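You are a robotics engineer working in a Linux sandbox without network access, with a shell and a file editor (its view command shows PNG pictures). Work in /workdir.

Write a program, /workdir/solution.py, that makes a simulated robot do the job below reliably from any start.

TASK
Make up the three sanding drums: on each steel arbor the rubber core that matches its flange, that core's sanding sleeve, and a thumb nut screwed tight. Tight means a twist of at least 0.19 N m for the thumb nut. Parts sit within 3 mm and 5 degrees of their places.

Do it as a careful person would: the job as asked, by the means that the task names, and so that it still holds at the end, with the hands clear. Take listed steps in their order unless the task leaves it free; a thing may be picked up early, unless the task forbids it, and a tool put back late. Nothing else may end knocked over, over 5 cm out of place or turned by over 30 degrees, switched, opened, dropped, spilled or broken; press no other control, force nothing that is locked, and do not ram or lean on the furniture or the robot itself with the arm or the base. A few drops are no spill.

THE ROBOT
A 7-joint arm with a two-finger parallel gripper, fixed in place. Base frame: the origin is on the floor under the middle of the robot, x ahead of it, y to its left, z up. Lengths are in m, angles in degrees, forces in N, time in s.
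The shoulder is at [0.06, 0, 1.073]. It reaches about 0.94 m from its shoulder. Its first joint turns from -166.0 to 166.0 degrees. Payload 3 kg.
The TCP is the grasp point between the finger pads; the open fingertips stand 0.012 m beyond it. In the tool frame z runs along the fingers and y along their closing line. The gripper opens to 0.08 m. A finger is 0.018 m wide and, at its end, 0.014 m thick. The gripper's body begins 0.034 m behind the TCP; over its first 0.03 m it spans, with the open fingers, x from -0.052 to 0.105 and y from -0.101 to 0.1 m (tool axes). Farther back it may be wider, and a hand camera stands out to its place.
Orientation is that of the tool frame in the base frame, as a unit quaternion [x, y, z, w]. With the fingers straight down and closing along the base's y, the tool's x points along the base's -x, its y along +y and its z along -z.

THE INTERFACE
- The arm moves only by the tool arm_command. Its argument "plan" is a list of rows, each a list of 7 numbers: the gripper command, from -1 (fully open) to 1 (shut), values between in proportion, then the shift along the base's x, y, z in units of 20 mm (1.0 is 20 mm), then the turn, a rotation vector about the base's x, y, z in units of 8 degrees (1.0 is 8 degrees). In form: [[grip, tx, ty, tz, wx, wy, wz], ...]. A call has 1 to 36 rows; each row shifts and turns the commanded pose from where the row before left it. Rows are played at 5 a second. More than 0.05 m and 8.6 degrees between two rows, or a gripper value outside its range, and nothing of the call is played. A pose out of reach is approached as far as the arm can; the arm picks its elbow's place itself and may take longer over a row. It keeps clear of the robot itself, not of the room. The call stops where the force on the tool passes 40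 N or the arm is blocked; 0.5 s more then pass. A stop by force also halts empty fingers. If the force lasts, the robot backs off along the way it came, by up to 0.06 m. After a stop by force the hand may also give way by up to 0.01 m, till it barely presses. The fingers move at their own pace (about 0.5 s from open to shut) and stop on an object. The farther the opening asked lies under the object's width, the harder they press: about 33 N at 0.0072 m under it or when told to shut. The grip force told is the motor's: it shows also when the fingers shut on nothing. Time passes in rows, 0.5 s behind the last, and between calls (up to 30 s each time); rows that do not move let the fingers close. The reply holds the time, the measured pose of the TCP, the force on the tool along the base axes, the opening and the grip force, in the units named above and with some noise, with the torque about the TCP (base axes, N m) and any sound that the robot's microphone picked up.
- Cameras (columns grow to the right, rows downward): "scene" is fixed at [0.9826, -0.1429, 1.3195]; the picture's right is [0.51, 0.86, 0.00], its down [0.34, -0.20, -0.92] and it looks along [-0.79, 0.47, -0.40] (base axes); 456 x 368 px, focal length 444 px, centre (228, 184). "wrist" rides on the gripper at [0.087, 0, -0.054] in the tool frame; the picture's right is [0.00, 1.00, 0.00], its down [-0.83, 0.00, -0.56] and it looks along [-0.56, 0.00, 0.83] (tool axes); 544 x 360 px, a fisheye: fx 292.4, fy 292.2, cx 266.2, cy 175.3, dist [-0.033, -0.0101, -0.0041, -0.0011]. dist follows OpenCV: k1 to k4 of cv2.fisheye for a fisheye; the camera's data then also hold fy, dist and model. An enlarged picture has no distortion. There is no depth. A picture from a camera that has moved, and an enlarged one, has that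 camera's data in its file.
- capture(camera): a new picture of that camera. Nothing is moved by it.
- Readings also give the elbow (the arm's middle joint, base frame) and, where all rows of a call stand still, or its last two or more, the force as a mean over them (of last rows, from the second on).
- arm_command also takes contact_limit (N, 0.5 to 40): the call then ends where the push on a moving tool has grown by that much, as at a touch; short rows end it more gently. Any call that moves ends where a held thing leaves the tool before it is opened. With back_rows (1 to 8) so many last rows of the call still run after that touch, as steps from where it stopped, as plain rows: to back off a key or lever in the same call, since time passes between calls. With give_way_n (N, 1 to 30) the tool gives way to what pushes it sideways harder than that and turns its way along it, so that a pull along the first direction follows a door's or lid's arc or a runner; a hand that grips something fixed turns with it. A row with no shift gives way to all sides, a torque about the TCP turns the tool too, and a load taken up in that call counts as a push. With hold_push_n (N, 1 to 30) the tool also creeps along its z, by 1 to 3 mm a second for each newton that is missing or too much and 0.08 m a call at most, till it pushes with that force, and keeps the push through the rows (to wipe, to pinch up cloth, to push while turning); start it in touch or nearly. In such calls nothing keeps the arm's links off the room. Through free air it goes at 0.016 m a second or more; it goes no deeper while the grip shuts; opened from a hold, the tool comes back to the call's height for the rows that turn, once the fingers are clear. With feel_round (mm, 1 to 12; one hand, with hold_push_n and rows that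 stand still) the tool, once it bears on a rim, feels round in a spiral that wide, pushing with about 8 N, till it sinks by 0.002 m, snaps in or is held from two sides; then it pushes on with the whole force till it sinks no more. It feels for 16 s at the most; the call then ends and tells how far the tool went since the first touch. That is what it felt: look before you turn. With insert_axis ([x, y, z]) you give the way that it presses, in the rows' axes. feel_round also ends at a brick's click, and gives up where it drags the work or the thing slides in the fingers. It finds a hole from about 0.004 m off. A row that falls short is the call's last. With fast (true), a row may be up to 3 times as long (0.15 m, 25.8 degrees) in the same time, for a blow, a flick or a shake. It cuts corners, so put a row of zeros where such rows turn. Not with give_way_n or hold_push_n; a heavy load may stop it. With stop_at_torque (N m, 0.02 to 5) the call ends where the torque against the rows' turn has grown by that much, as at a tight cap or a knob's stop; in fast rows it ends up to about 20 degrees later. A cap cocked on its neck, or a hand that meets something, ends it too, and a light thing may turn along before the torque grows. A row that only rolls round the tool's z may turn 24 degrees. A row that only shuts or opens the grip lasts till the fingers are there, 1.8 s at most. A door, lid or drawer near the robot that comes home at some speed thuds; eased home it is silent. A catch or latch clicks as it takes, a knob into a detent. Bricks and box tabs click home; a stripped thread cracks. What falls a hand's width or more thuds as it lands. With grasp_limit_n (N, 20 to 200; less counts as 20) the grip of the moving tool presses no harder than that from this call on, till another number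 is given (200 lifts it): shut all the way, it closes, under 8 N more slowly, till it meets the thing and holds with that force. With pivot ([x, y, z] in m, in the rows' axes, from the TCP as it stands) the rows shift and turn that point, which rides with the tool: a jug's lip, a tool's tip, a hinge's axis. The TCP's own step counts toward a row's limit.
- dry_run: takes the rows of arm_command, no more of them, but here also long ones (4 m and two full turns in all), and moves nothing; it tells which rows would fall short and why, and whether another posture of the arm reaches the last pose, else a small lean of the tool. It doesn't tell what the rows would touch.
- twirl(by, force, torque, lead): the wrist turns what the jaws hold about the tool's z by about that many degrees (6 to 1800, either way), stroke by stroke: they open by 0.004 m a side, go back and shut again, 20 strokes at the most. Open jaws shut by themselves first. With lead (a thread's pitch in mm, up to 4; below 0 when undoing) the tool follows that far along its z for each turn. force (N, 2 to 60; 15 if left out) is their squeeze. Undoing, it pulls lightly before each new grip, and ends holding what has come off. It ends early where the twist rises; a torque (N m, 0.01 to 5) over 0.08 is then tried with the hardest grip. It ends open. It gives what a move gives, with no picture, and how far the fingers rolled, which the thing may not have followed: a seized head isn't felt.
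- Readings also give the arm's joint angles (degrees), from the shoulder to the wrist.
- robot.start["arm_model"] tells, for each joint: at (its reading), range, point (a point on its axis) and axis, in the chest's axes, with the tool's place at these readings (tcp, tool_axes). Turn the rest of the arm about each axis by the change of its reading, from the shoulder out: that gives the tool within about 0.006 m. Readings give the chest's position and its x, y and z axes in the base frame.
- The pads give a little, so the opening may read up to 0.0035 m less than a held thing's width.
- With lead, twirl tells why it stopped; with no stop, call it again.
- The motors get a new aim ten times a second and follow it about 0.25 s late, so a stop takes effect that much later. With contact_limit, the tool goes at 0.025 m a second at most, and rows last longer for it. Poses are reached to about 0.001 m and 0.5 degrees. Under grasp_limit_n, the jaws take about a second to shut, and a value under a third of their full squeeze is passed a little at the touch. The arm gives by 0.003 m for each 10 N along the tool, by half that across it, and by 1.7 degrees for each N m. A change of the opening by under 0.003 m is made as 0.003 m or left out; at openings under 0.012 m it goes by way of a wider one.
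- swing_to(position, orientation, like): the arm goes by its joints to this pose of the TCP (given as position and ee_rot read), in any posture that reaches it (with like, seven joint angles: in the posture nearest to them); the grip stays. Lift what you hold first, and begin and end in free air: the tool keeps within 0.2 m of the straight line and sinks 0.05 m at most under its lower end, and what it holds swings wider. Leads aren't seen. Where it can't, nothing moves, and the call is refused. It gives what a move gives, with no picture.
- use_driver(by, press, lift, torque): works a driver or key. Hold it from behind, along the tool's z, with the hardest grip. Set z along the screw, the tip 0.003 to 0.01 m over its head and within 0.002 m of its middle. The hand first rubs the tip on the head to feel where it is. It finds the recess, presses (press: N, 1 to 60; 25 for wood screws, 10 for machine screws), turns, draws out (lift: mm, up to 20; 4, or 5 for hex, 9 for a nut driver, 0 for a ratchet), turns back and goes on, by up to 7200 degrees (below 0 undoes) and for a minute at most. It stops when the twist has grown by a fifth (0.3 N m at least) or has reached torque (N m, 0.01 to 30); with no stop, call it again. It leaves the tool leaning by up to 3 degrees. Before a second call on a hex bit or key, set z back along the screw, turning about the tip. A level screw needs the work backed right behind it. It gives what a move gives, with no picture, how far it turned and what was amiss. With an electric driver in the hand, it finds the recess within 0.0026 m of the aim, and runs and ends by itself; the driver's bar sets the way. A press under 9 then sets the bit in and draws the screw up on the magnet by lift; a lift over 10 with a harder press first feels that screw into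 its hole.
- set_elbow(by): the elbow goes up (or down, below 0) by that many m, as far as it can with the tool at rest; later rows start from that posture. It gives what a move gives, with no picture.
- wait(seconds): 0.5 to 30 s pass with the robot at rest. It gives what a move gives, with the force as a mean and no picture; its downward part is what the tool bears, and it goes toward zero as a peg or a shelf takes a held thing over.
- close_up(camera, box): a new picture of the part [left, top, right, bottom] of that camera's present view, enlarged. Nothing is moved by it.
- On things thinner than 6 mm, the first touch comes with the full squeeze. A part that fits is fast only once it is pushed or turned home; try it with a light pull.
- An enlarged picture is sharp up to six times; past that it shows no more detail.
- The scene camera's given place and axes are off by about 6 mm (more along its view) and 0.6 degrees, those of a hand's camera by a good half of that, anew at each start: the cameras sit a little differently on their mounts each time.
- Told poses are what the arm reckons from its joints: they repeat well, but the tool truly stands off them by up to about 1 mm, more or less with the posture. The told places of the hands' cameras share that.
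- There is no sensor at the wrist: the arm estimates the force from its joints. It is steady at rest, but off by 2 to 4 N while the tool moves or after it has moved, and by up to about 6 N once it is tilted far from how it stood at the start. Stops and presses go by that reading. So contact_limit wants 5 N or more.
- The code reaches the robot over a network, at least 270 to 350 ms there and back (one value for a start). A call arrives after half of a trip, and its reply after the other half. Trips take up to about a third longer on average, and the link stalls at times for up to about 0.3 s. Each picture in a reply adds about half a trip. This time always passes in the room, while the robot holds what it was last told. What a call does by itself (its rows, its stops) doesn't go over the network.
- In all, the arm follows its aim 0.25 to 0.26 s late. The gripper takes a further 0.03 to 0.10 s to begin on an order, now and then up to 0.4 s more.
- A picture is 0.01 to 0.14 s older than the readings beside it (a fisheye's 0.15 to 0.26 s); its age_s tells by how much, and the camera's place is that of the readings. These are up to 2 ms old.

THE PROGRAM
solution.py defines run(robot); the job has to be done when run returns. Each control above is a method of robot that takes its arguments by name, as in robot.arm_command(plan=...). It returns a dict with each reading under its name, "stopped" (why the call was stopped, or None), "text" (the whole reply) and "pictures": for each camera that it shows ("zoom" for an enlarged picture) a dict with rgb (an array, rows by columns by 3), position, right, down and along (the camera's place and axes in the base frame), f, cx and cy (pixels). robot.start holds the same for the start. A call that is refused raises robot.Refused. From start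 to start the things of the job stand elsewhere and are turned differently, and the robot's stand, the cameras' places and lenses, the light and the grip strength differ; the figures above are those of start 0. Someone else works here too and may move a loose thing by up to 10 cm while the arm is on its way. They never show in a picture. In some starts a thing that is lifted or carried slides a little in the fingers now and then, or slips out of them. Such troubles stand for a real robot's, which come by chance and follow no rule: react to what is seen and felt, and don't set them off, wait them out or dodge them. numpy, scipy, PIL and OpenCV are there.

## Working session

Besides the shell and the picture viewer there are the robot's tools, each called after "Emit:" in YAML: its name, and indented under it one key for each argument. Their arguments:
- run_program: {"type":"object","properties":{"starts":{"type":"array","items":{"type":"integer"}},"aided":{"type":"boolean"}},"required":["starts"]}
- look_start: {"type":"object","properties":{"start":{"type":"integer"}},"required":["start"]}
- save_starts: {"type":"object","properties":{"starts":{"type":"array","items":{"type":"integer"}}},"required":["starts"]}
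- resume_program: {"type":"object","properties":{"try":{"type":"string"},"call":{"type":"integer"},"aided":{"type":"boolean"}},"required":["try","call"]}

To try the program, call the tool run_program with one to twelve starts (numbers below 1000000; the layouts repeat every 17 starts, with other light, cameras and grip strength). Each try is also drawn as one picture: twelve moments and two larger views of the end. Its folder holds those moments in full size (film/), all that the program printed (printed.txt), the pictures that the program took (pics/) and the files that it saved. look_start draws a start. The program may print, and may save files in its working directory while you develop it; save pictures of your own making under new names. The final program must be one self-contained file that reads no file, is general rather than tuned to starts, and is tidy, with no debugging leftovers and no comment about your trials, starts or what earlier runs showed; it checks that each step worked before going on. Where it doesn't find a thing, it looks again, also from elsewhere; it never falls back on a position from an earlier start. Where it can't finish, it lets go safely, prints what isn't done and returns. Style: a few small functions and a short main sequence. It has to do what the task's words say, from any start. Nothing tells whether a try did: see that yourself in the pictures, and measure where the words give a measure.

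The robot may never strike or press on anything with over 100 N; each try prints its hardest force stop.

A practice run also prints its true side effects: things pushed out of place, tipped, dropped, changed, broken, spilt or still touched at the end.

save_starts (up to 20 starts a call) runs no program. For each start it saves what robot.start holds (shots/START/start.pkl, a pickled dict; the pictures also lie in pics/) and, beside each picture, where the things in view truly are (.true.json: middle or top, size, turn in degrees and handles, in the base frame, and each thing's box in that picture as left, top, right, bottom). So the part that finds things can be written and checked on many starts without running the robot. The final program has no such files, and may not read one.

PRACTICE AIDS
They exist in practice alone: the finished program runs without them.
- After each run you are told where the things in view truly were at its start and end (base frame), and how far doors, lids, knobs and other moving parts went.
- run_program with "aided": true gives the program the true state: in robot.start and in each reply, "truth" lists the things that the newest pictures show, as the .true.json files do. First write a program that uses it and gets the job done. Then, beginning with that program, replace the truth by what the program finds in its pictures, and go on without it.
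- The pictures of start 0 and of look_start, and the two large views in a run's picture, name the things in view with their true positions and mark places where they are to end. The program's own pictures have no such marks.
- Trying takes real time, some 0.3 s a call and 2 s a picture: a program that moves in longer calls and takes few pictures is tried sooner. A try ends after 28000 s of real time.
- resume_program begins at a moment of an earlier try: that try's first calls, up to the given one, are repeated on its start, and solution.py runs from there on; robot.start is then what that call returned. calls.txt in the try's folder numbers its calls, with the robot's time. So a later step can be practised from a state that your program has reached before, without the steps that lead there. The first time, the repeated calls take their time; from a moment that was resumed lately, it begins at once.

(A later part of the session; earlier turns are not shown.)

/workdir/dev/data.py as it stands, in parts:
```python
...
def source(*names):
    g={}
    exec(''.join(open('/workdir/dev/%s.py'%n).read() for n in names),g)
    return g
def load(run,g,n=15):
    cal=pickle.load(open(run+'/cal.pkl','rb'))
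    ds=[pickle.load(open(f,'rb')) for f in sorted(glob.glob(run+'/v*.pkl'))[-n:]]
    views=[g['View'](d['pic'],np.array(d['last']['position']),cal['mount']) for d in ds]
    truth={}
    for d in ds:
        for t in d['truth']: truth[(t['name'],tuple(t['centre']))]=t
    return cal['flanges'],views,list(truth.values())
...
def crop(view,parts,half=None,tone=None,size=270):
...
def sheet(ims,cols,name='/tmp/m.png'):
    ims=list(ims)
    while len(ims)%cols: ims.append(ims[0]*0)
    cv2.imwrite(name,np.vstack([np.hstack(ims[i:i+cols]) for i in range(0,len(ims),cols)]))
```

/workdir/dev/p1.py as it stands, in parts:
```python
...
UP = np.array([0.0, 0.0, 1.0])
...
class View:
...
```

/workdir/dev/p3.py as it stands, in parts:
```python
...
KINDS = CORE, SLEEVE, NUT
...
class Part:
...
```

Emit:
run_program:
  starts: [1,2,7,11,12,13]
  aided: true

```text
start 1: the program ran to its end; ended at 601 s after 391 calls; force stops 0; side effects: none; picture: runs/016_start1/film.png
truly, at the start (base frame, m): small drum core middle [0.608, -0.038, 0.885], turned -123.0 degrees; small sanding sleeve middle [0.684, 0.0, 0.884], turned -174.0 degrees; medium drum core middle [0.576, 0.307, 0.885], turned -69.0 degrees; medium sanding sleeve middle [0.524, 0.201, 0.884], turned 105.0 degrees; large drum core middle [0.446, 0.31, 0.885], turned 112.0 degrees; large sanding sleeve middle [0.467, 0.109, 0.884], turned 38.0 degrees; thumb nut middle [0.662, 0.14, 0.868], turned -110.0 degrees; thumb nut middle [0.505, 0.467, 0.868], turned -157.0 degrees; thumb nut middle [0.489, 0.011, 0.868], turned -173.0 degrees; vice jaw middle [0.434, -0.25, 0.93], slid to 0.0 (shut 0.0, open 0.08); vice screw bar middle [0.359, -0.25, 0.906], turned to 0.0 degrees (shut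 0.0, open 200.0); open wax tin middle [0.75, -0.1, 0.871], turned -90.0 degrees
truly, at the end (base frame, m): small drum core middle [0.614, 0.235, 0.909], turned -92.0 degrees; small sanding sleeve middle [0.614, 0.236, 0.908], turned -118.0 degrees; medium drum core middle [0.614, 0.158, 0.909], turned -86.0 degrees; medium sanding sleeve middle [0.614, 0.158, 0.908], turned 131.0 degrees; large drum core middle [0.614, 0.071, 0.909], turned 89.0 degrees; large sanding sleeve middle [0.614, 0.071, 0.908], turned 30.0 degrees; thumb nut middle [0.614, 0.07, 0.949], turned -85.0 degrees; thumb nut middle [0.614, 0.235, 0.949], turned 162.0 degrees; thumb nut middle [0.614, 0.158, 0.949], turned -139.0 degrees; pencil middle [0.705, 0.13, 0.864], turned -85.0 degrees; open wax tin middle [0.75, -0.1, 0.871], turned -90.0 degrees; pine offcut middle [0.72, 0.3, 0.87], turned -80.0 degrees; sanding disc middle [0.926, 0.09, 0.99], turned to 0.0 degrees (shut 0.0, open 360.0); sander switch middle [0.895, -0.05, 0.915], turned to -10.0 degrees (shut -10.0, open 10.0); dowel pin middle [0.82, 0.306, 0.894], turned -90.0 degrees; dowel pin middle [0.808, 0.327, 0.894], turned -90.0 degrees
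truly, parts that move: vice jaw slides from 0 (shut) to 80 (open) mm: 0 at the start, 0 to 0 on the way, 0 at the end; vice screw bar turns from 0 (shut) to 200 (open) degrees: 0 at the start, 0 to 0 on the way, 0 at the end; sanding disc turns from 0 (shut) to 360 (open) degrees: 0 at the start, 0 to 0 on the way, 0 at the end; sander switch turns from -10 (shut) to 10 (open) degrees: -10 at the start, -10 to -10 on the way, -10 at the end
measured 0.81 [[614.1, 234.5, 884.5], [614.0, 157.5, 884.5], [614.0, 69.5, 884.5]] [0.07701244 0.08799549]
nut 1 stopped in row 3: the held thing left the tool; the commanded pose is now the measured one
nut 2 stopped in row 7: the held thing left the tool; the commanded pose is now the measured one

start 2: the program ran to its end; ended at 514 s after 335 calls; force stops 0; side effects: none; picture: runs/016_start2/film.png
truly, at the start (base frame, m): small drum core middle [0.568, 0.156, 0.885], turned 180.0 degrees; small sanding sleeve middle [0.545, 0.306, 0.884], turned -29.0 degrees; medium drum core middle [0.692, 0.563, 0.885], turned -32.0 degrees; medium sanding sleeve middle [0.637, 0.141, 0.884], turned 117.0 degrees; large drum core middle [0.598, 0.24, 0.885], turned 178.0 degrees; large sanding sleeve middle [0.548, 0.509, 0.884], turned -15.0 degrees; thumb nut middle [0.618, 0.3, 0.868], turned -105.0 degrees; thumb nut middle [0.508, 0.226, 0.868], turned -177.0 degrees; thumb nut middle [0.5, 0.109, 0.868], turned 13.0 degrees
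truly, at the end (base frame, m): small drum core middle [0.664, 0.385, 0.909], turned -166.0 degrees; small sanding sleeve middle [0.665, 0.385, 0.908], turned -26.0 degrees; medium drum core middle [0.664, 0.308, 0.909], turned -13.0 degrees; medium sanding sleeve middle [0.665, 0.308, 0.908], turned 130.0 degrees; large drum core middle [0.664, 0.22, 0.909], turned -161.0 degrees; large sanding sleeve middle [0.664, 0.22, 0.908], turned -41.0 degrees; thumb nut middle [0.664, 0.22, 0.949], turned -44.0 degrees; thumb nut middle [0.664, 0.308, 0.949], turned -139.0 degrees; thumb nut middle [0.664, 0.385, 0.949], turned 35.0 degrees; pencil middle [0.755, 0.28, 0.864], turned -85.0 degrees; open wax tin middle [0.8, 0.05, 0.871], turned -90.0 degrees; pine offcut middle [0.77, 0.45, 0.87], turned -80.0 degrees; sanding disc middle [0.976, 0.24, 0.99], turned to 0.0 degrees (shut 0.0, open 360.0); sander switch middle [0.945, 0.1, 0.915], turned to -10.0 degrees (shut -10.0, open 10.0); dowel pin middle [0.87, 0.456, 0.894], turned -90.0 degrees; dowel pin middle [0.858, 0.477, 0.894], turned -90.0 degrees
truly, parts that move: sanding disc turns from 0 (shut) to 360 (open) degrees: 0 at the start, 0 to 0 on the way, 0 at the end; vice jaw slides from 0 (shut) to 80 (open) mm: 0 at the start, 0 to 0 on the way, 0 at the end; sander switch turns from -10 (shut) to 10 (open) degrees: -10 at the start, -10 to -10 on the way, -10 at the end; vice screw bar turns from 0 (shut) to 200 (open) degrees: 0 at the start, 0 to 0 on the way, 0 at the end
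measured 0.85 [[664.3, 384.8, 884.3], [664.2, 307.7, 884.3], [664.1, 219.5, 884.3]] [0.07711077 0.08817119]
core 2 stopped in row 5: the held thing left the tool; the commanded pose is now the measured one

start 7: the program ran to its end; ended at 615 s after 399 calls; force stops 1, the hardest at 40 N; side effects: none; picture: runs/016_start7/film.png
truly, at the start (base frame, m): small drum core middle [0.33, -0.713, 0.885], turned -154.0 degrees; small sanding sleeve middle [0.239, -0.469, 0.884], turned -52.0 degrees; medium drum core middle [0.18, -0.484, 0.885], turned -86.0 degrees; medium sanding sleeve middle [-0.062, -0.499, 0.884], turned 104.0 degrees; large drum core middle [0.363, -0.528, 0.885], turned -68.0 degrees; large sanding sleeve middle [0.084, -0.469, 0.884], turned -155.0 degrees; thumb nut middle [0.205, -0.537, 0.868], turned 6.0 degrees; thumb nut middle [0.138, -0.546, 0.868], turned 70.0 degrees; thumb nut middle [0.015, -0.768, 0.868], turned 15.0 degrees; vice jaw middle [-0.3, -0.433, 0.93], slid to 0.0 (shut 0.0, open 0.08); vice screw bar middle [-0.3, -0.359, 0.906], turned to 0.0 degrees (shut 0.0, open 200.0)
truly, at the end (base frame, m): small drum core middle [0.185, -0.614, 0.909], turned -146.0 degrees; small sanding sleeve middle [0.186, -0.614, 0.908], turned -61.0 degrees; medium drum core middle [0.108, -0.614, 0.909], turned -98.0 degrees; medium sanding sleeve middle [0.108, -0.614, 0.908], turned 121.0 degrees; large drum core middle [0.02, -0.614, 0.909], turned -102.0 degrees; large sanding sleeve middle [0.02, -0.615, 0.908], turned -162.0 degrees; thumb nut middle [0.108, -0.614, 0.949], turned 97.0 degrees; thumb nut middle [0.185, -0.614, 0.949], turned -72.0 degrees; thumb nut middle [0.015, -0.768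, 0.868], turned 15.0 degrees; pine offcut middle [0.25, -0.72, 0.87], turned -170.0 degrees; rough spacer block middle [0.385, -0.755, 0.87], turned -88.0 degrees; rough spacer block middle [0.435, -0.759, 0.87], turned -92.0 degrees
truly, parts that move: vice jaw slides from 0 (shut) to 80 (open) mm: 0 at the start, 0 to 0 on the way, 0 at the end; vice screw bar turns from 0 (shut) to 200 (open) degrees: 0 at the start, 0 to 0 on the way, 0 at the end; sanding disc turns from 0 (shut) to 360 (open) degrees: 0 at the start, 0 to 0 on the way, 0 at the end; sander switch turns from -10 (shut) to 10 (open) degrees: -10 at the start, -10 to -10 on the way, -10 at the end
measured 0.84 [[184.8, -613.7, 884.3], [107.8, -613.7, 884.3], [19.7, -613.8, 884.3]] [0.07698681 0.08815195]
nut 1 stopped in row 12: the force on the tool changed by as much as was asked; the commanded po
nut 2 stopped in row 12: the force on the tool passed its limit at 40 N (the readings are from a
nut 2 stopped in row 12: the force on the tool changed by as much as was asked; the commanded po

start 11: the program ran to its end; ended at 405 s after 252 calls; force stops 0; side effects: none; picture: runs/016_start11/film.png
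truly, at the start (base frame, m): small drum core middle [0.627, -0.049, 0.885], turned 57.0 degrees; small sanding sleeve middle [0.553, 0.014, 0.884], turned 13.0 degrees; medium drum core middle [0.576, 0.405, 0.885], turned 168.0 degrees; medium sanding sleeve middle [0.471, 0.056, 0.884], turned 170.0 degrees; large drum core middle [0.637, 0.279, 0.885], turned 124.0 degrees; large sanding sleeve middle [0.489, 0.195, 0.884], turned -178.0 degrees; thumb nut middle [0.533, 0.336, 0.868], turned 26.0 degrees; thumb nut middle [0.744, 0.327, 0.868], turned -157.0 degrees; thumb nut middle [0.538, 0.094, 0.868], turned -65.0 degrees; pencil middle [0.705, 0.08, 0.864], turned -85.0 degrees; vice jaw middle [0.434, -0.3, 0.93], slid to 0.0 (shut 0.0, open 0.08); open wax tin middle [0.75, -0.15, 0.871], turned -90.0 degrees; pine offcut middle [0.72, 0.25, 0.87], turned -80.0 degrees; vice screw bar middle [0.359, -0.3, 0.906], turned to 0.0 degrees (shut 0.0, open 200.0); sanding disc middle [0.926, 0.04, 0.99], turned to 0.0 degrees (shut 0.0, open 360.0)
truly, at the end (base frame, m): small drum core middle [0.614, 0.185, 0.909], turned 44.0 degrees; small sanding sleeve middle [0.614, 0.185, 0.908], turned 27.0 degrees; medium drum core middle [0.614, 0.108, 0.909], turned 141.0 degrees; medium sanding sleeve middle [0.614, 0.108, 0.908], turned 173.0 degrees; large drum core middle [0.613, 0.02, 0.909], turned 121.0 degrees; large sanding sleeve middle [0.614, 0.02, 0.908], turned 163.0 degrees; thumb nut middle [0.614, 0.02, 0.949], turned -44.0 degrees; thumb nut middle [0.614, 0.108, 0.949], turned 162.0 degrees; thumb nut middle [0.614, 0.185, 0.949], turned -177.0 degrees; pencil middle [0.705, 0.08, 0.864], turned -85.0 degrees; open wax tin middle [0.75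, -0.15, 0.871], turned -90.0 degrees; pine offcut middle [0.72, 0.25, 0.87], turned -80.0 degrees; sanding disc middle [0.926, 0.04, 0.99], turned to 0.0 degrees (shut 0.0, open 360.0); sander switch middle [0.895, -0.1, 0.915], turned to -10.0 degrees (shut -10.0, open 10.0); dowel pin middle [0.82, 0.256, 0.894], turned -90.0 degrees; dowel pin middle [0.808, 0.277, 0.894], turned -90.0 degrees
truly, parts that move: vice jaw slides from 0 (shut) to 80 (open) mm: 0 at the start, 0 to 0 on the way, 0 at the end; vice screw bar turns from 0 (shut) to 200 (open) degrees: 0 at the start, 0 to 0 on the way, 0 at the end; sanding disc turns from 0 (shut) to 360 (open) degrees: 0 at the start, 0 to 0 on the way, 0 at the end; sander switch turns from -10 (shut) to 10 (open) degrees: -10 at the start, -10 to -10 on the way, -10 at the end
measured 0.84 [[614.1, 184.6, 884.3], [614.0, 107.7, 884.3], [613.9, 19.6, 884.3]] [0.07692478 0.08807532]

start 12: the program ran to its end; ended at 692 s after 467 calls; force stops 0; side effects: none; picture: runs/016_start12/film.png
truly, at the start (base frame, m): small drum core middle [0.264, 0.35, 0.885], turned -79.0 degrees; small sanding sleeve middle [0.447, 0.291, 0.884], turned -138.0 degrees; medium drum core middle [0.206, 0.667, 0.885], turned 47.0 degrees; medium sanding sleeve middle [0.354, 0.234, 0.884], turned -148.0 degrees; large drum core middle [0.209, 0.493, 0.885], turned -96.0 degrees; large sanding sleeve middle [0.13, 0.612, 0.884], turned 81.0 degrees; thumb nut middle [0.39, 0.341, 0.868], turned -34.0 degrees; thumb nut middle [0.023, 0.631, 0.868], turned 158.0 degrees; thumb nut middle [0.349, 0.371, 0.868], turned -50.0 degrees
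truly, at the end (base frame, m): small drum core middle [0.268, 0.53, 0.909], turned -75.0 degrees; small sanding sleeve middle [0.268, 0.53, 0.908], turned -106.0 degrees; medium drum core middle [0.322, 0.475, 0.909], turned 30.0 degrees; medium sanding sleeve middle [0.322, 0.475, 0.908], turned -120.0 degrees; large drum core middle [0.384, 0.414, 0.909], turned -52.0 degrees; large sanding sleeve middle [0.384, 0.413, 0.908], turned 127.0 degrees; thumb nut middle [0.268, 0.53, 0.949], turned -12.0 degrees; thumb nut middle [0.386, 0.417, 0.947], turned 144.0 degrees; thumb nut middle [0.322, 0.475, 0.949], turned -18.0 degrees; pencil middle [0.406, 0.52, 0.864], turned -40.0 degrees; open wax tin middle [0.601, 0.389, 0.871], turned -45.0 degrees; pine offcut middle [0.297, 0.651, 0.87], turned -35.0 degrees; sanding disc middle [0.591, 0.648, 0.99], turned to 0.0 degrees (shut 0.0, open 360.0); sander switch middle [0.668, 0.527, 0.915], turned to -10.0 degrees (shut -10.0, open 10.0); dowel pin middle [0.363, 0.726, 0.894], turned -45.0 degrees; dowel pin middle [0.34, 0.732, 0.894], turned -45.0 degrees
truly, parts that move: sanding disc turns from 0 (shut) to 360 (open) degrees: 0 at the start, 0 to 0 on the way, 0 at the end; vice jaw slides from 0 (shut) to 80 (open) mm: 0 at the start, 0 to 0 on the way, 0 at the end; sander switch turns from -10 (shut) to 10 (open) degrees: -10 at the start, -10 to -10 on the way, -10 at the end; vice screw bar turns from 0 (shut) to 200 (open) degrees: 0 at the start, 0 to 0 on the way, 0 at the end
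measured 0.84 [[267.8, 529.7, 884.0], [322.3, 475.3, 884.0], [384.5, 413.2, 884.0]] [0.07697215 0.08797586]
sleeve 2 stopped in row 5: the held thing left the tool; the commanded pose is now the measured one
nut 0 stopped in row 4: the held thing left the tool; the commanded pose is now the measured one
nut 2 stopped in row 6: the held thing left the tool; the commanded pose is now the measured one

start 13: the program ran to its end; ended at 676 s after 451 calls; force stops 1, the hardest at 40 N; side effects: none; picture: runs/016_start13/film.png
truly, at the start (base frame, m): small drum core middle [0.547, 0.347, 0.885], turned 35.0 degrees; small sanding sleeve middle [0.67, 0.059, 0.884], turned 45.0 degrees; medium drum core middle [0.621, 0.441, 0.885], turned -54.0 degrees; medium sanding sleeve middle [0.812, 0.147, 0.884], turned -64.0 degrees; large drum core middle [0.688, 0.519, 0.885], turned 180.0 degrees; large sanding sleeve middle [0.508, 0.199, 0.884], turned 135.0 degrees; thumb nut middle [0.597, 0.378, 0.868], turned 8.0 degrees; thumb nut middle [0.544, 0.296, 0.868], turned -66.0 degrees; thumb nut middle [0.607, 0.219, 0.868], turned 165.0 degrees; vice jaw middle [0.484, -0.15, 0.93], slid to 0.0 (shut 0.0, open 0.08); vice screw bar middle [0.409, -0.15, 0.906], turned to 0.0 degrees (shut 0.0, open 200.0); open wax tin middle [0.8, 0.0, 0.871], turned -90.0 degrees
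truly, at the end (base frame, m): small drum core middle [0.571, 0.327, 0.873], turned 66.0 degrees; small sanding sleeve middle [0.665, 0.335, 0.908], turned 32.0 degrees; medium drum core middle [0.664, 0.258, 0.909], turned -27.0 degrees; medium sanding sleeve middle [0.665, 0.258, 0.908], turned 177.0 degrees; large drum core middle [0.664, 0.17, 0.909], turned -56.0 degrees; large sanding sleeve middle [0.665, 0.17, 0.908], turned 126.0 degrees; thumb nut middle [0.664, 0.258, 0.949], turned 37.0 degrees; thumb nut middle [0.664, 0.17, 0.949], turned -60.0 degrees; thumb nut middle [0.664, 0.335, 0.949], turned 43.0 degrees; pencil middle [0.755, 0.23, 0.864], turned -85.0 degrees; open wax tin middle [0.8, 0.0, 0.871], turned -90.0 degrees; pine offcut middle [0.77, 0.4, 0.87], turned -80.0 degrees; sanding disc middle [0.976, 0.19, 0.99], turned to 0.0 degrees (shut 0.0, open 360.0); sander switch middle [0.945, 0.05, 0.915], turned to -10.0 degrees (shut -10.0, open 10.0); dowel pin middle [0.87, 0.406, 0.894], turned -90.0 degrees; dowel pin middle [0.858, 0.427, 0.894], turned -90.0 degrees
truly, parts that move: vice jaw slides from 0 (shut) to 80 (open) mm: 0 at the start, 0 to 0 on the way, 0 at the end; vice screw bar turns from 0 (shut) to 200 (open) degrees: 0 at the start, 0 to 0 on the way, 0 at the end; sanding disc turns from 0 (shut) to 360 (open) degrees: 0 at the start, 0 to 0 on the way, 0 at the end; sander switch turns from -10 (shut) to 10 (open) degrees: -10 at the start, -10 to -10 on the way, -10 at the end
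measured 0.82 [[664.0, 334.4, 883.1], [664.0, 257.4, 883.1], [663.9, 169.5, 883.1]] [0.07705976 0.08785068]
core 0 stopped in row 5: the held thing left the tool; the commanded pose is now the measured one
core 0 the fingers did not close on the core
sleeve 1 stopped in row 1: the force on the tool passed its limit at 40 N (the readings are from af
sleeve 1 the sleeve is no longer where it was
```

```bash
cd /workdir; for s in 12 13; do echo == $s; grep -v "^[0-9]* [0-9]* \(core\|sleeve\|nut\) " runs/016_start$s/notes.txt | cut -c1-130; done
```

```text
== 12
75 95 plan core 0.013 -0.07 30 0
79 105 close core 0.013 1.0 0.94 [263.4 349.3 885. ] [-1.2 -1.6  0. ]
82 112 grip 0.0243 18.8
84 114 hold [ 0.  -0.  14.9] 0.61 [0.3 0.6 0. ] 0.65 [-1.6  0.3  1. ] -2.6 0.0243
85 116 put -0.06 30 0.0
88 120 hold [ 0.  -0.  14.9] 0.59 [0.3 0.6 0. ] 0.63 [ 0.9  0.5 -0.3] 2.0 0.0243
90 123 down [-0.2  1.  57.9] [0.0, -1.0, 0.8] stopped in row 6: the force on the tool changed by as much as was asked; the command
94 127 close core 0.013 0.98 0.93 [267.6 528.9 909. ] [-0.2 -0.8  0. ]
94 127 plan core 0.019 -0.07 30 0
98 132 close core 0.019 0.98 0.94 [205.8 666.2 885. ] [0.1 0.3 0. ]
101 139 grip 0.0367 18.2
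103 140 hold [ 0.2  0.  15.7] 0.56 [0.2 0.3 0. ] 0.55 [ 1.   0.3 -0.2] 2.6 0.0367
104 143 put -0.06 30 0.1
107 147 hold [ 0.2  0.  15.7] 0.6 [ 0.2 -0.1  0. ] 0.63 [ 0.5 -0.1  0. ] 1.9 0.0367
109 150 down [-0.7  0.3 57. ] [-0.6, -0.5, 1.6] stopped in row 6: the force on the tool changed by as much as was asked; the comma
113 154 close core 0.019 0.99 0.92 [321.7 474.7 909. ] [-0.6 -0.7  0. ]
113 154 plan core 0.025 -0.19 -36 0
117 159 close core 0.025 0.96 0.86 [207.9 493.  885. ] [-1.5 -1.1  0. ]
120 167 grip 0.047 18.2
122 168 hold [ 0.2  0.  15.2] 0.48 [ 0.3  0.8 -0. ] 0.62 [0.7 0.4 0.2] 3.7 0.047
123 170 put -0.06 30 -0.3
126 174 hold [ 0.2  0.  15.2] 0.55 [-0.1  0.6  0. ] 0.66 [0.6 0.4 0.3] 3.9 0.047
129 181 down [-0.2 -0.2 -0.1] [0.1, -0.1, 1.1] stopped in row 4: the force on the tool changed by as much as was asked; the comman
133 186 close core 0.025 0.98 0.93 [384.1 413.  909. ] [-0.4 -0.2  0. ]
133 186 plan sleeve 0.016 -0.06 30 0
137 190 close sleeve 0.016 0.99 0.74 [446.8 290.9 884.5] [-2.4 -0.6  0. ]
140 197 grip 0.0308 19.4
142 199 hold [ 0.1  0.  15.8] 0.54 [0.7 0.7 0. ] 0.7 [-0.   0.4  0.7] 0.2 0.0308
143 201 put -0.06 30 0.0
146 205 hold [ 0.1  0.  15.8] 0.54 [ 0.8 -0.  -0. ] 0.68 [-1.8  0.5  1.3] -1.2 0.0308
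149 212 down [-0.1  0.3  0. ] [-0.3, 0.7, 4.5] None
153 216 close sleeve 0.016 0.91 0.71 [267.5 530.4 908.5] [-0.3  0.6  0. ]
153 216 plan sleeve 0.022 -0.05 30 0
157 222 close sleeve 0.022 0.99 0.82 [353.5 234.6 884.5] [-2.4 -0.6  0. ]
160 229 grip 0.0421 18.7
162 231 hold [-0.1 -0.  15.7] 0.61 [0.1 0.6 0. ] 0.68 [0.1 0.5 0.4] 1.5 0.0421
163 233 put -0.06 30 0.3
166 237 hold [-0.1 -0.  15.7] 0.51 [0.5 0.5 0. ] 0.54 [-0.1  0.5  1.2] 0.5 0.0421
168 241 down [ 0.2  0.3 47.2] [-0.5, -0.2, 2.6] stopped in row 8: the force on the tool changed by as much as was asked; the comma
172 245 close sleeve 0.022 0.54 0.63 [321.5 475.2 908.5] [-0.8 -0.2  0. ]
172 245 plan sleeve 0.028 -0.05 30 0
176 250 close sleeve 0.028 0.99 0.75 [129.6 611.8 884.5] [-0.7  0.1  0. ]
179 257 grip 0.0537 18.3
181 259 hold [ 0.2  0.  15.6] 0.6 [0.6 0.5 0. ] 0.77 [0.1 0.3 0.8] 2.0 0.0537
182 261 TROUBLE stopped in row 5: the held thing left the tool; the commanded pose is now the measured one
232 326 plan sleeve 0.028 -0.05 30 0
236 336 close sleeve 0.028 0.99 0.71 [121.4 608.1 884.5] [-0.7  0.1  0. ]
239 344 grip 0.0535 17.7
241 345 hold [-0.1 -0.  14.6] 0.63 [ 0.7  0.3 -0. ] 0.81 [0.3 0.4 0.8] 2.1 0.0535
242 348 put -0.19 110 -0.1
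245 352 hold [-0.1 -0.  14.6] 0.41 [ 0.7  0.4 -0. ] 0.7 [-0.   0.3  1.9] 3.6 0.0535
247 356 down [-0.1  0.3 41.3] [0.1, -0.8, 0.5] stopped in row 9: the force on the tool changed by as much as was asked; the comman
251 360 close sleeve 0.028 0.41 0.64 [384.4 413.4 908.5] [-0.1  0.2  0. ]
251 360 plan nut 0.0123 -1.93 3 -25
255 368 close nut 0.0123 1.0 0.82 [348.2 369.8 868. ] [-2.8 -1.8  0. ]
258 376 grip 0.0235 31.7
260 377 hold [ 2.5 -0.  10.8] 0.73 [ 1.6  0.3 -0.7] 0.81 [-0.3  0.3  0.9] 0.9 0.0235
261 380 put -0.02 25 -25.0
264 386 hold [ 2.5 -0.  10.8] 0.76 [ 1.8  0.4 -0.8] 0.79 [0.5 0.4 0.3] 0.9 0.0235
267 394 down [-0.   0.1 -0.3] [0.7, -2.7, 5.3] None
269 399 plan nut 0.0123 -0.08 30 0
273 403 close nut 0.0123 0.99 0.82 [121.3 608.6 868. ] [-0.1  0.6  0. ]
276 411 grip 0.024 31.9
278 412 hold [0.7 0.  8.9] 0.62 [1.  0.2 0. ] 0.63 [0.5 0.3 0.6] 2.4 0.024
279 414 TROUBLE stopped in row 4: the held thing left the tool; the commanded pose is now the measured one
329 478 plan nut 0.0123 -1.69 6 -15
333 488 close nut 0.0123 1.0 0.88 [388.7 339.6 868. ] [-2.4 -1.9  0. ]
336 496 grip 0.0243 31.5
338 498 hold [-0.   0.  10.3] 0.64 [ 1.4  0.4 -0.4] 0.61 [-0.4  0.6  1. ] 2.6 0.0243
339 500 put -0.05 5 -15.2
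342 504 hold [-0.   0.  10.3] 0.69 [ 1.3  0.3 -0.4] 0.67 [-0.5  0.4  1.1] 2.1 0.0243
345 512 down [-0.2 -0.4  0.1] [-0.4, -0.1, 1.3] stopped in row 5: the force on the tool changed by as much as was asked; the comma
347 516 plan nut 0.0123 -0.08 33 0
351 520 close nut 0.0123 0.99 0.86 [353.9 234.1 868. ] [ 0.4 -0.5  0. ]
354 528 grip 0.024 32.0
356 530 hold [0.5 0.  9.8] 0.64 [ 0.7  0.4 -0. ] 0.65 [-0.2  0.3  0.7] 2.1 0.024
357 532 put -0.02 30 -0.1
360 536 hold [0.5 0.  9.8] 0.69 [ 0.7  0.4 -0. ] 0.72 [-0.6  0.3  1. ] 1.9 0.024
363 540 down [-0.1 -0.2  0.1] [-0.3, -5.4, 5.5] None
367 545 close nut 0.0123 1.0 0.81 [268.  527.6 949.5] [ 0.2 -2.1  0. ]
367 545 plan nut 0.0123 -0.13 -6 0
371 550 close nut 0.0123 1.0 0.82 [119.6 607.8 868. ] [-0.7 -0.7  0. ]
374 558 grip 0.0238 32.1
376 559 hold [0.2 0.  9.1] 0.62 [1.1 0.3 0. ] 0.65 [-0.1  0.3  1. ] 2.7 0.0238
377 561 put -0.04 0 0.2
380 565 hold [0.2 0.  9.1] 0.69 [1.2 0.3 0. ] 0.7 [0.2 0.2 0.9] 3.3 0.0238
383 569 down [0.1 0.5 0.4] [1.2, 1.3, 5.7] None
387 574 close nut 0.0123 1.0 0.85 [321.  473.7 949.5] [-1.3 -1.7  0. ]
387 574 plan nut 0.0123 -0.12 69 0
391 580 close nut 0.0123 0.97 0.85 [ 23.3 630.5 868. ] [0.8 0.3 0. ]
394 588 grip 0.0243 32.3
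396 590 hold [ 0.2 -0.   8.5] 0.66 [ 1.2  0.4 -0. ] 0.66 [0.9 0.4 0.3] 1.9 0.0243
397 592 TROUBLE stopped in row 6: the held thing left the tool; the commanded pose is now the measured one
447 657 plan nut 0.0123 -0.09 30 0
451 666 close nut 0.0123 1.0 0.73 [ 39.4 677.4 868. ] [ 0.8 -0.8  0. ]
454 674 grip 0.024 31.7
456 675 hold [ 0.  -0.   9.6] 0.5 [ 0.1 -0.2  0. ] 0.5 [ 0.1 -0.2  0. ] 0.8 0.024
457 677 put -0.01 30 0.0
460 683 hold [ 0.  -0.   9.6] 0.55 [0.4 0.6 0. ] 0.58 [-0.1  0.6  0.6] 3.9 0.024
463 688 down [-0.1  0.3  1.4] [-0.7, -0.2, 0.6] stopped in row 2: the force on the tool changed by as much as was asked; the comma
467 692 close nut 0.0123 0.97 0.38 [384.6 409.8 949.5] [ 0.1 -3.4  0. ]
== 13
75 95 plan core 0.013 -0.08 21 0
79 104 close core 0.013 1.0 0.95 [546.3 346.7 884.1] [-1.3  0.6  0. ]
82 112 grip 0.0248 18.7
84 113 hold [-0.1  0.  14.7] 0.59 [-0.2  0.8 -0. ] 0.58 [-0.   0.9 -0.3] -0.8 0.0248
85 116 TROUBLE stopped in row 5: the held thing left the tool; the commanded pose is now the measured one
135 179 plan core 0.013 -0.09 24 0
139 190 close core 0.013 0.48 0.26 [555.6 322.4 884.1] [-5.4 -9.7  0. ]
142 198 grip 0.0 5.0
142 198 TROUBLE the fingers did not close on the core
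192 264 plan core 0.019 -0.08 12 0
196 276 close core 0.019 1.0 0.95 [620.8 440.3 884.1] [-1.   0.5  0. ]
199 283 grip 0.0356 20.0
201 284 hold [ 0.4  0.  14.8] 0.53 [0.2 1.  0. ] 0.56 [ 0.7  1.  -0.2] 1.8 0.0356
202 286 put -0.08 45 0.2
205 290 hold [ 0.4  0.  14.8] 0.61 [-0.3  0.6 -0. ] 0.67 [ 0.9  0.9 -0.5] 2.1 0.0356
207 294 down [ 0.4 -0.2 57.1] [-0.1, 1.3, 0.4] stopped in row 6: the force on the tool changed by as much as was asked; the comman
211 298 close core 0.019 0.99 0.95 [663.2 257.1 908.1] [-0.8 -0.2  0. ]
211 298 plan core 0.025 -0.67 -39 -20
215 305 close core 0.025 0.99 0.79 [687.9 518.9 884.1] [-0.9  0.6  0. ]
218 313 grip 0.0485 19.2
220 314 hold [ 1.9 -0.  15.1] 0.4 [ 0.9 -0.2 -0.3] 0.57 [0.2 0.1 0.4] 2.9 0.0482
221 317 put -0.14 110 -20.3
224 322 hold [ 1.9 -0.  15.1] 0.47 [ 0.6  0.  -0.2] 0.66 [-0.2  0.5  0.8] 3.0 0.0485
227 330 down [-0.1 -0.   0.2] [-0.3, 0.0, 3.7] None
231 335 close core 0.025 0.84 0.66 [664.  169.1 908.1] [ 0.1 -0.5  0. ]
231 335 plan sleeve 0.016 -0.09 66 0
235 340 close sleeve 0.016 0.97 0.84 [669.7  58.6 883.6] [-0.9  1.1  0. ]
238 347 grip 0.0307 19.5
240 349 hold [ 0.1  0.  15.9] 0.59 [-0.6  0.4  0. ] 0.62 [-1.5  0.6  0.8] -1.2 0.0307
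241 351 put -0.06 30 -0.2
244 355 hold [ 0.1  0.  15.9] 0.59 [-0.7  0.5  0. ] 0.67 [-2.1  0.6  0.9] -3.4 0.0307
247 362 down [ 0.7  0.2 -0.6] [0.9, -0.6, 4.5] None
251 367 close sleeve 0.016 0.87 0.83 [664.9 334.7 907.6] [0.9 0.3 0. ]
251 367 plan sleeve 0.022 -0.74 -66 -15
253 373 TROUBLE stopped in row 1: the force on the tool passed its limit at 40 N (the readings are from after the stop); the comma
303 441 plan sleeve 0.022 -0.93 162 25
307 455 close sleeve 0.022 0.8 0.76 [811.6 146.1 883.6] [-0.5  0.4  0. ]
310 464 grip 0.0419 18.6
312 465 hold [-4.1 -0.  14. ] 0.08 [-0.9  0.6 -0.4] 0.07 [ 1.  -0.2  0.4] -2.9 0.0419
313 468 put -0.09 30 25.2
316 474 hold [-4.1 -0.  14. ] 0.76 [-0.2  0.7 -0.1] 0.81 [ 0.3  0.7 -0.4] 0.6 0.0419
319 482 down [ 0.6  0.3 -0.4] [-1.4, -1.1, 4.4] None
323 486 close sleeve 0.022 0.21 0.06 [681.1 240.9 907.6] [ 17.1 -16.5   0. ]
323 486 TROUBLE the sleeve is no longer where it was
373 550 plan sleeve 0.028 -0.05 30 0
377 560 close sleeve 0.028 0.99 0.92 [507.2 199.1 883.6] [-1.4  1.6  0. ]
380 568 grip 0.0538 18.0
382 569 hold [ 0.   0.  14.3] 0.66 [-0.4  0.8  0. ] 0.69 [-0.   0.6  0.2] 2.1 0.0538
383 571 put -0.07 30 0.0
386 575 hold [ 0.   0.  14.3] 0.64 [ 0.1  0.8 -0. ] 0.65 [-0.1  0.9  0.2] -0.1 0.0538
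388 580 down [ 0.9  0.5 18. ] [-0.4, 0.7, 0.3] stopped in row 14: the force on the tool changed by as much as was asked; the comma
392 584 close sleeve 0.028 0.49 0.73 [664.2 169.9 907.6] [0.3 0.4 0. ]
392 584 plan nut 0.0123 -0.42 153 0
396 592 close nut 0.0123 0.99 0.86 [607.9 218.  867.1] [-0.3  0.7  0. ]
399 600 grip 0.0241 25.0
401 602 hold [ 0.3 -0.   8.5] 0.4 [-0.4  0.4 -0. ] 0.42 [-2.7  0.7  1.3] 0.9 0.0241
402 604 put -0.0 30 0.3
405 609 hold [ 0.3 -0.   8.5] 0.76 [-0.1  0.6 -0. ] 0.79 [-0.6  0.6  0.4] 2.8 0.0241
407 613 down [-0.2 -0.2  0. ] [-1.7, 0.1, 2.8] stopped in row 4: the force on the tool changed by as much as was asked; the comman
411 617 close nut 0.0123 0.99 0.68 [663.1 333.7 948.6] [-0.9 -0.7  0. ]
411 617 plan nut 0.0123 -0.25 -21 0
415 623 close nut 0.0123 1.0 0.81 [595.8 377.1 867.1] [-1.5  0.1  0. ]
418 631 grip 0.0241 24.8
420 632 hold [-0.4  0.   9.2] 0.57 [ 0.1  0.6 -0. ] 0.62 [ 0.3  0.6 -0.1] 1.9 0.0241
421 634 put -0.01 30 -0.6
424 638 hold [-0.4  0.   9.2] 0.62 [ 0.   0.4 -0. ] 0.66 [-0.2  0.5  0.2] 2.4 0.0241
427 643 down [0.5 0.8 0.1] [1.3, 3.1, 1.4] stopped in row 2: the force on the tool changed by as much as was asked; the commanded 
431 646 close nut 0.0123 1.0 0.81 [662.9 256.9 948.6] [-1.1 -0.5  0. ]
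431 646 plan nut 0.0123 -0.34 18 0
435 651 close nut 0.0123 0.99 0.76 [543.5 294.6 867.1] [-2.   0.3  0. ]
438 659 grip 0.0244 24.4
440 661 hold [-0.3  0.   8.9] 0.5 [ 0.2  0.2 -0. ] 0.63 [ 0.9  0.3 -0.7] 2.8 0.0244
441 663 put -0.01 30 -0.2
444 667 hold [-0.3  0.   8.9] 0.66 [ 0.2  0.4 -0. ] 0.7 [-0.1  0.6  0.3] 2.8 0.0244
447 671 down [0.4 0.2 0. ] [0.5, 0.2, 3.9] None
451 675 close nut 0.0123 1.0 0.85 [662.7 168.9 948.6] [-1.2 -0.7  0. ]
```

```bash
cd /workdir && cat > /tmp/e.py <<'E'
import sys,time,re; sys.path.insert(0,'/workdir/dev')
from data import *
g=source('p1','p2','p3','p4','r1'); globals().update(g)
np.set_printoptions(precision=2,suppress=True,linewidth=170)
num=lambda s:np.array([float(x) for x in s.split()])
ims=[]
for r in sorted(glob.glob('runs/016_*')):
    cal=pickle.load(open(r+'/cal.pkl','rb')); A=[];B=[];C=[];D=[]
    for l in open(r+'/notes.txt'):
        w=l.split()
        if w[2] not in('close','hold'): continue
        d=pickle.load(open(r+'/v%03d.pkl'%int(w[0]),'rb')); tcp=np.array(d['last']['position']); R=Rotation.from_quat(d['last']['ee_rot'])
        br=[num(x) for x in re.findall(r'\[(.*?)\]',l)]
        if w[2]=='close':
            kind=[k for k in KINDS if k.name==w[3]][0]; rad=float(w[4])
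            T=[np.array(t['centre'])*1000 for t in d['truth'] if t['name'].endswith(w[3])]
            if not T: continue
            e=min((br[0]-t for t in T),key=np.linalg.norm)
            if np.linalg.norm(e)<5 and R.apply(UP)[2]<-.99: (A if br[0][2]<940 else D).append(np.r_[e,R.inv().apply(e)])
        else:
            T=[np.array(t['centre']) for t in d['truth'] if t['name'].endswith(kind.name)]
            if not T: continue
            e=min((t-tcp for t in T),key=np.linalg.norm)*1000-R.apply(br[0])
            if np.linalg.norm(e)<5 and R.apply(UP)[2]<-.99: B.append(np.r_[e,R.inv().apply(e)]); C.append(br[1])
            if r.endswith('12') and int(w[0]) in(88,126,146,245,360,460):
                v=View(d['pic'],tcp,cal['mount']); ims.append(crop(v,[Part(kind,rad,tcp+R.apply(br[0]/1000),UP)],size=540))
    print(r[-7:],'mount',cal['mount']*1000)
    for n,X in (('est-truth',A),('est-truth nut top',D),('held truth-assumed',B),('held seen-assumed',C)): print('  ',n,len(X),np.mean(X,0),np.std(X,0))
sheet(ims,3)
E
python /tmp/e.py
```

```text
_start1 mount [ -2.89 -42.   -93.44  12.14   0.1    1.04]
   est-truth 17 [-0.15 -0.81  0.68  0.75 -0.38 -0.68] [0.45 0.42 0.24 0.46 0.36 0.24]
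   est-truth nut top 3 [-1.23 -1.73  1.    2.12 -0.33 -1.  ] [0.17 0.21 0.   0.07 0.06 0.01]
   held truth-assumed 20 [ 0.18  0.8  -0.41 -0.77  0.43  0.41] [0.52 0.46 0.24 0.55 0.31 0.24]
   held seen-assumed 20 [0.62 0.17 0.  ] [0.67 0.17 0.  ]
start11 mount [ -1.8  -42.81 -92.19  10.74   2.52  -1.68]
   est-truth 15 [-0.13 -0.47  0.5   0.58 -0.1  -0.5 ] [0.43 0.41 0.24 0.35 0.35 0.24]
   est-truth nut top 3 [-1.33 -1.5   0.8   2.   -0.26 -0.79] [0.26 0.28 0.   0.32 0.07 0.01]
   held truth-assumed 18 [ 0.17  0.63 -0.32 -0.74  0.22  0.32] [0.61 0.37 0.39 0.5  0.3  0.39]
   held seen-assumed 18 [0.31 0.06 0.  ] [0.79 0.18 0.  ]
start12 mount [ -1.03 -42.59 -97.05   6.96   0.17   4.94]
   est-truth 18 [-0.29 -0.39  0.19  0.47  0.38 -0.2 ] [0.44 0.64 0.24 0.63 0.3  0.24]
   est-truth nut top 2 [-0.5  -1.85  0.5   2.    0.31 -0.49] [0.5  0.55 0.   0.38 0.05 0.  ]
   held truth-assumed 21 [ 0.07  0.69  0.16 -0.71 -0.14 -0.16] [0.44 0.74 0.29 0.76 0.35 0.29]
   held seen-assumed 21 [0.56 0.39 0.  ] [0.37 0.25 0.  ]
start13 mount [ -2.58 -46.01 -97.87  14.25   8.15  -2.88]
   est-truth 10 [-0.45 -0.59 -0.7   0.8   0.16  0.7 ] [0.55 0.44 0.24 0.38 0.49 0.25]
   est-truth nut top 3 [-1.1  -1.17 -0.4   1.6   0.16  0.4 ] [0.16 0.09 0.   0.06 0.04 0.01]
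   held truth-assumed 13 [ 0.33  0.73  1.08 -0.89  0.17 -1.07] [0.58 0.47 0.29 0.5  0.36 0.29]
   held seen-assumed 13 [-0.15  0.58  0.  ] [0.3  0.22 0.  ]
_start2 mount [   2.77  -44.42 -100.25    3.58    0.95   -3.16]
   est-truth 14 [-0.15 -0.28  0.51  0.38 -0.08 -0.51] [0.48 0.38 0.25 0.47 0.32 0.25]
   est-truth nut top 3 [-0.87 -1.5   0.8   1.73 -0.1  -0.8 ] [0.12 0.16 0.   0.17 0.03 0.01]
   held truth-assumed 17 [ 0.12  0.52 -0.09 -0.49  0.2   0.09] [0.35 0.32 0.27 0.44 0.19 0.27]
   held seen-assumed 17 [0.01 0.35 0.  ] [0.51 0.18 0.  ]
_start7 mount [  1.29 -42.09 -92.78  13.75  -3.59   3.79]
   est-truth 12 [-0.38  0.26  0.55  0.63 -0.23 -0.55] [0.38 0.52 0.25 0.33 0.27 0.25]
   est-truth nut top 2 [-1.6   1.55  0.8   2.2  -0.31 -0.8 ] [0.   0.05 0.   0.06 0.16 0.01]
   held truth-assumed 14 [ 0.35 -0.41 -0.12 -0.68  0.08  0.12] [0.34 0.56 0.25 0.37 0.33 0.25]
   held seen-assumed 14 [ 0.08 -0.14  0.  ] [0.53 0.08 0.  ]
```

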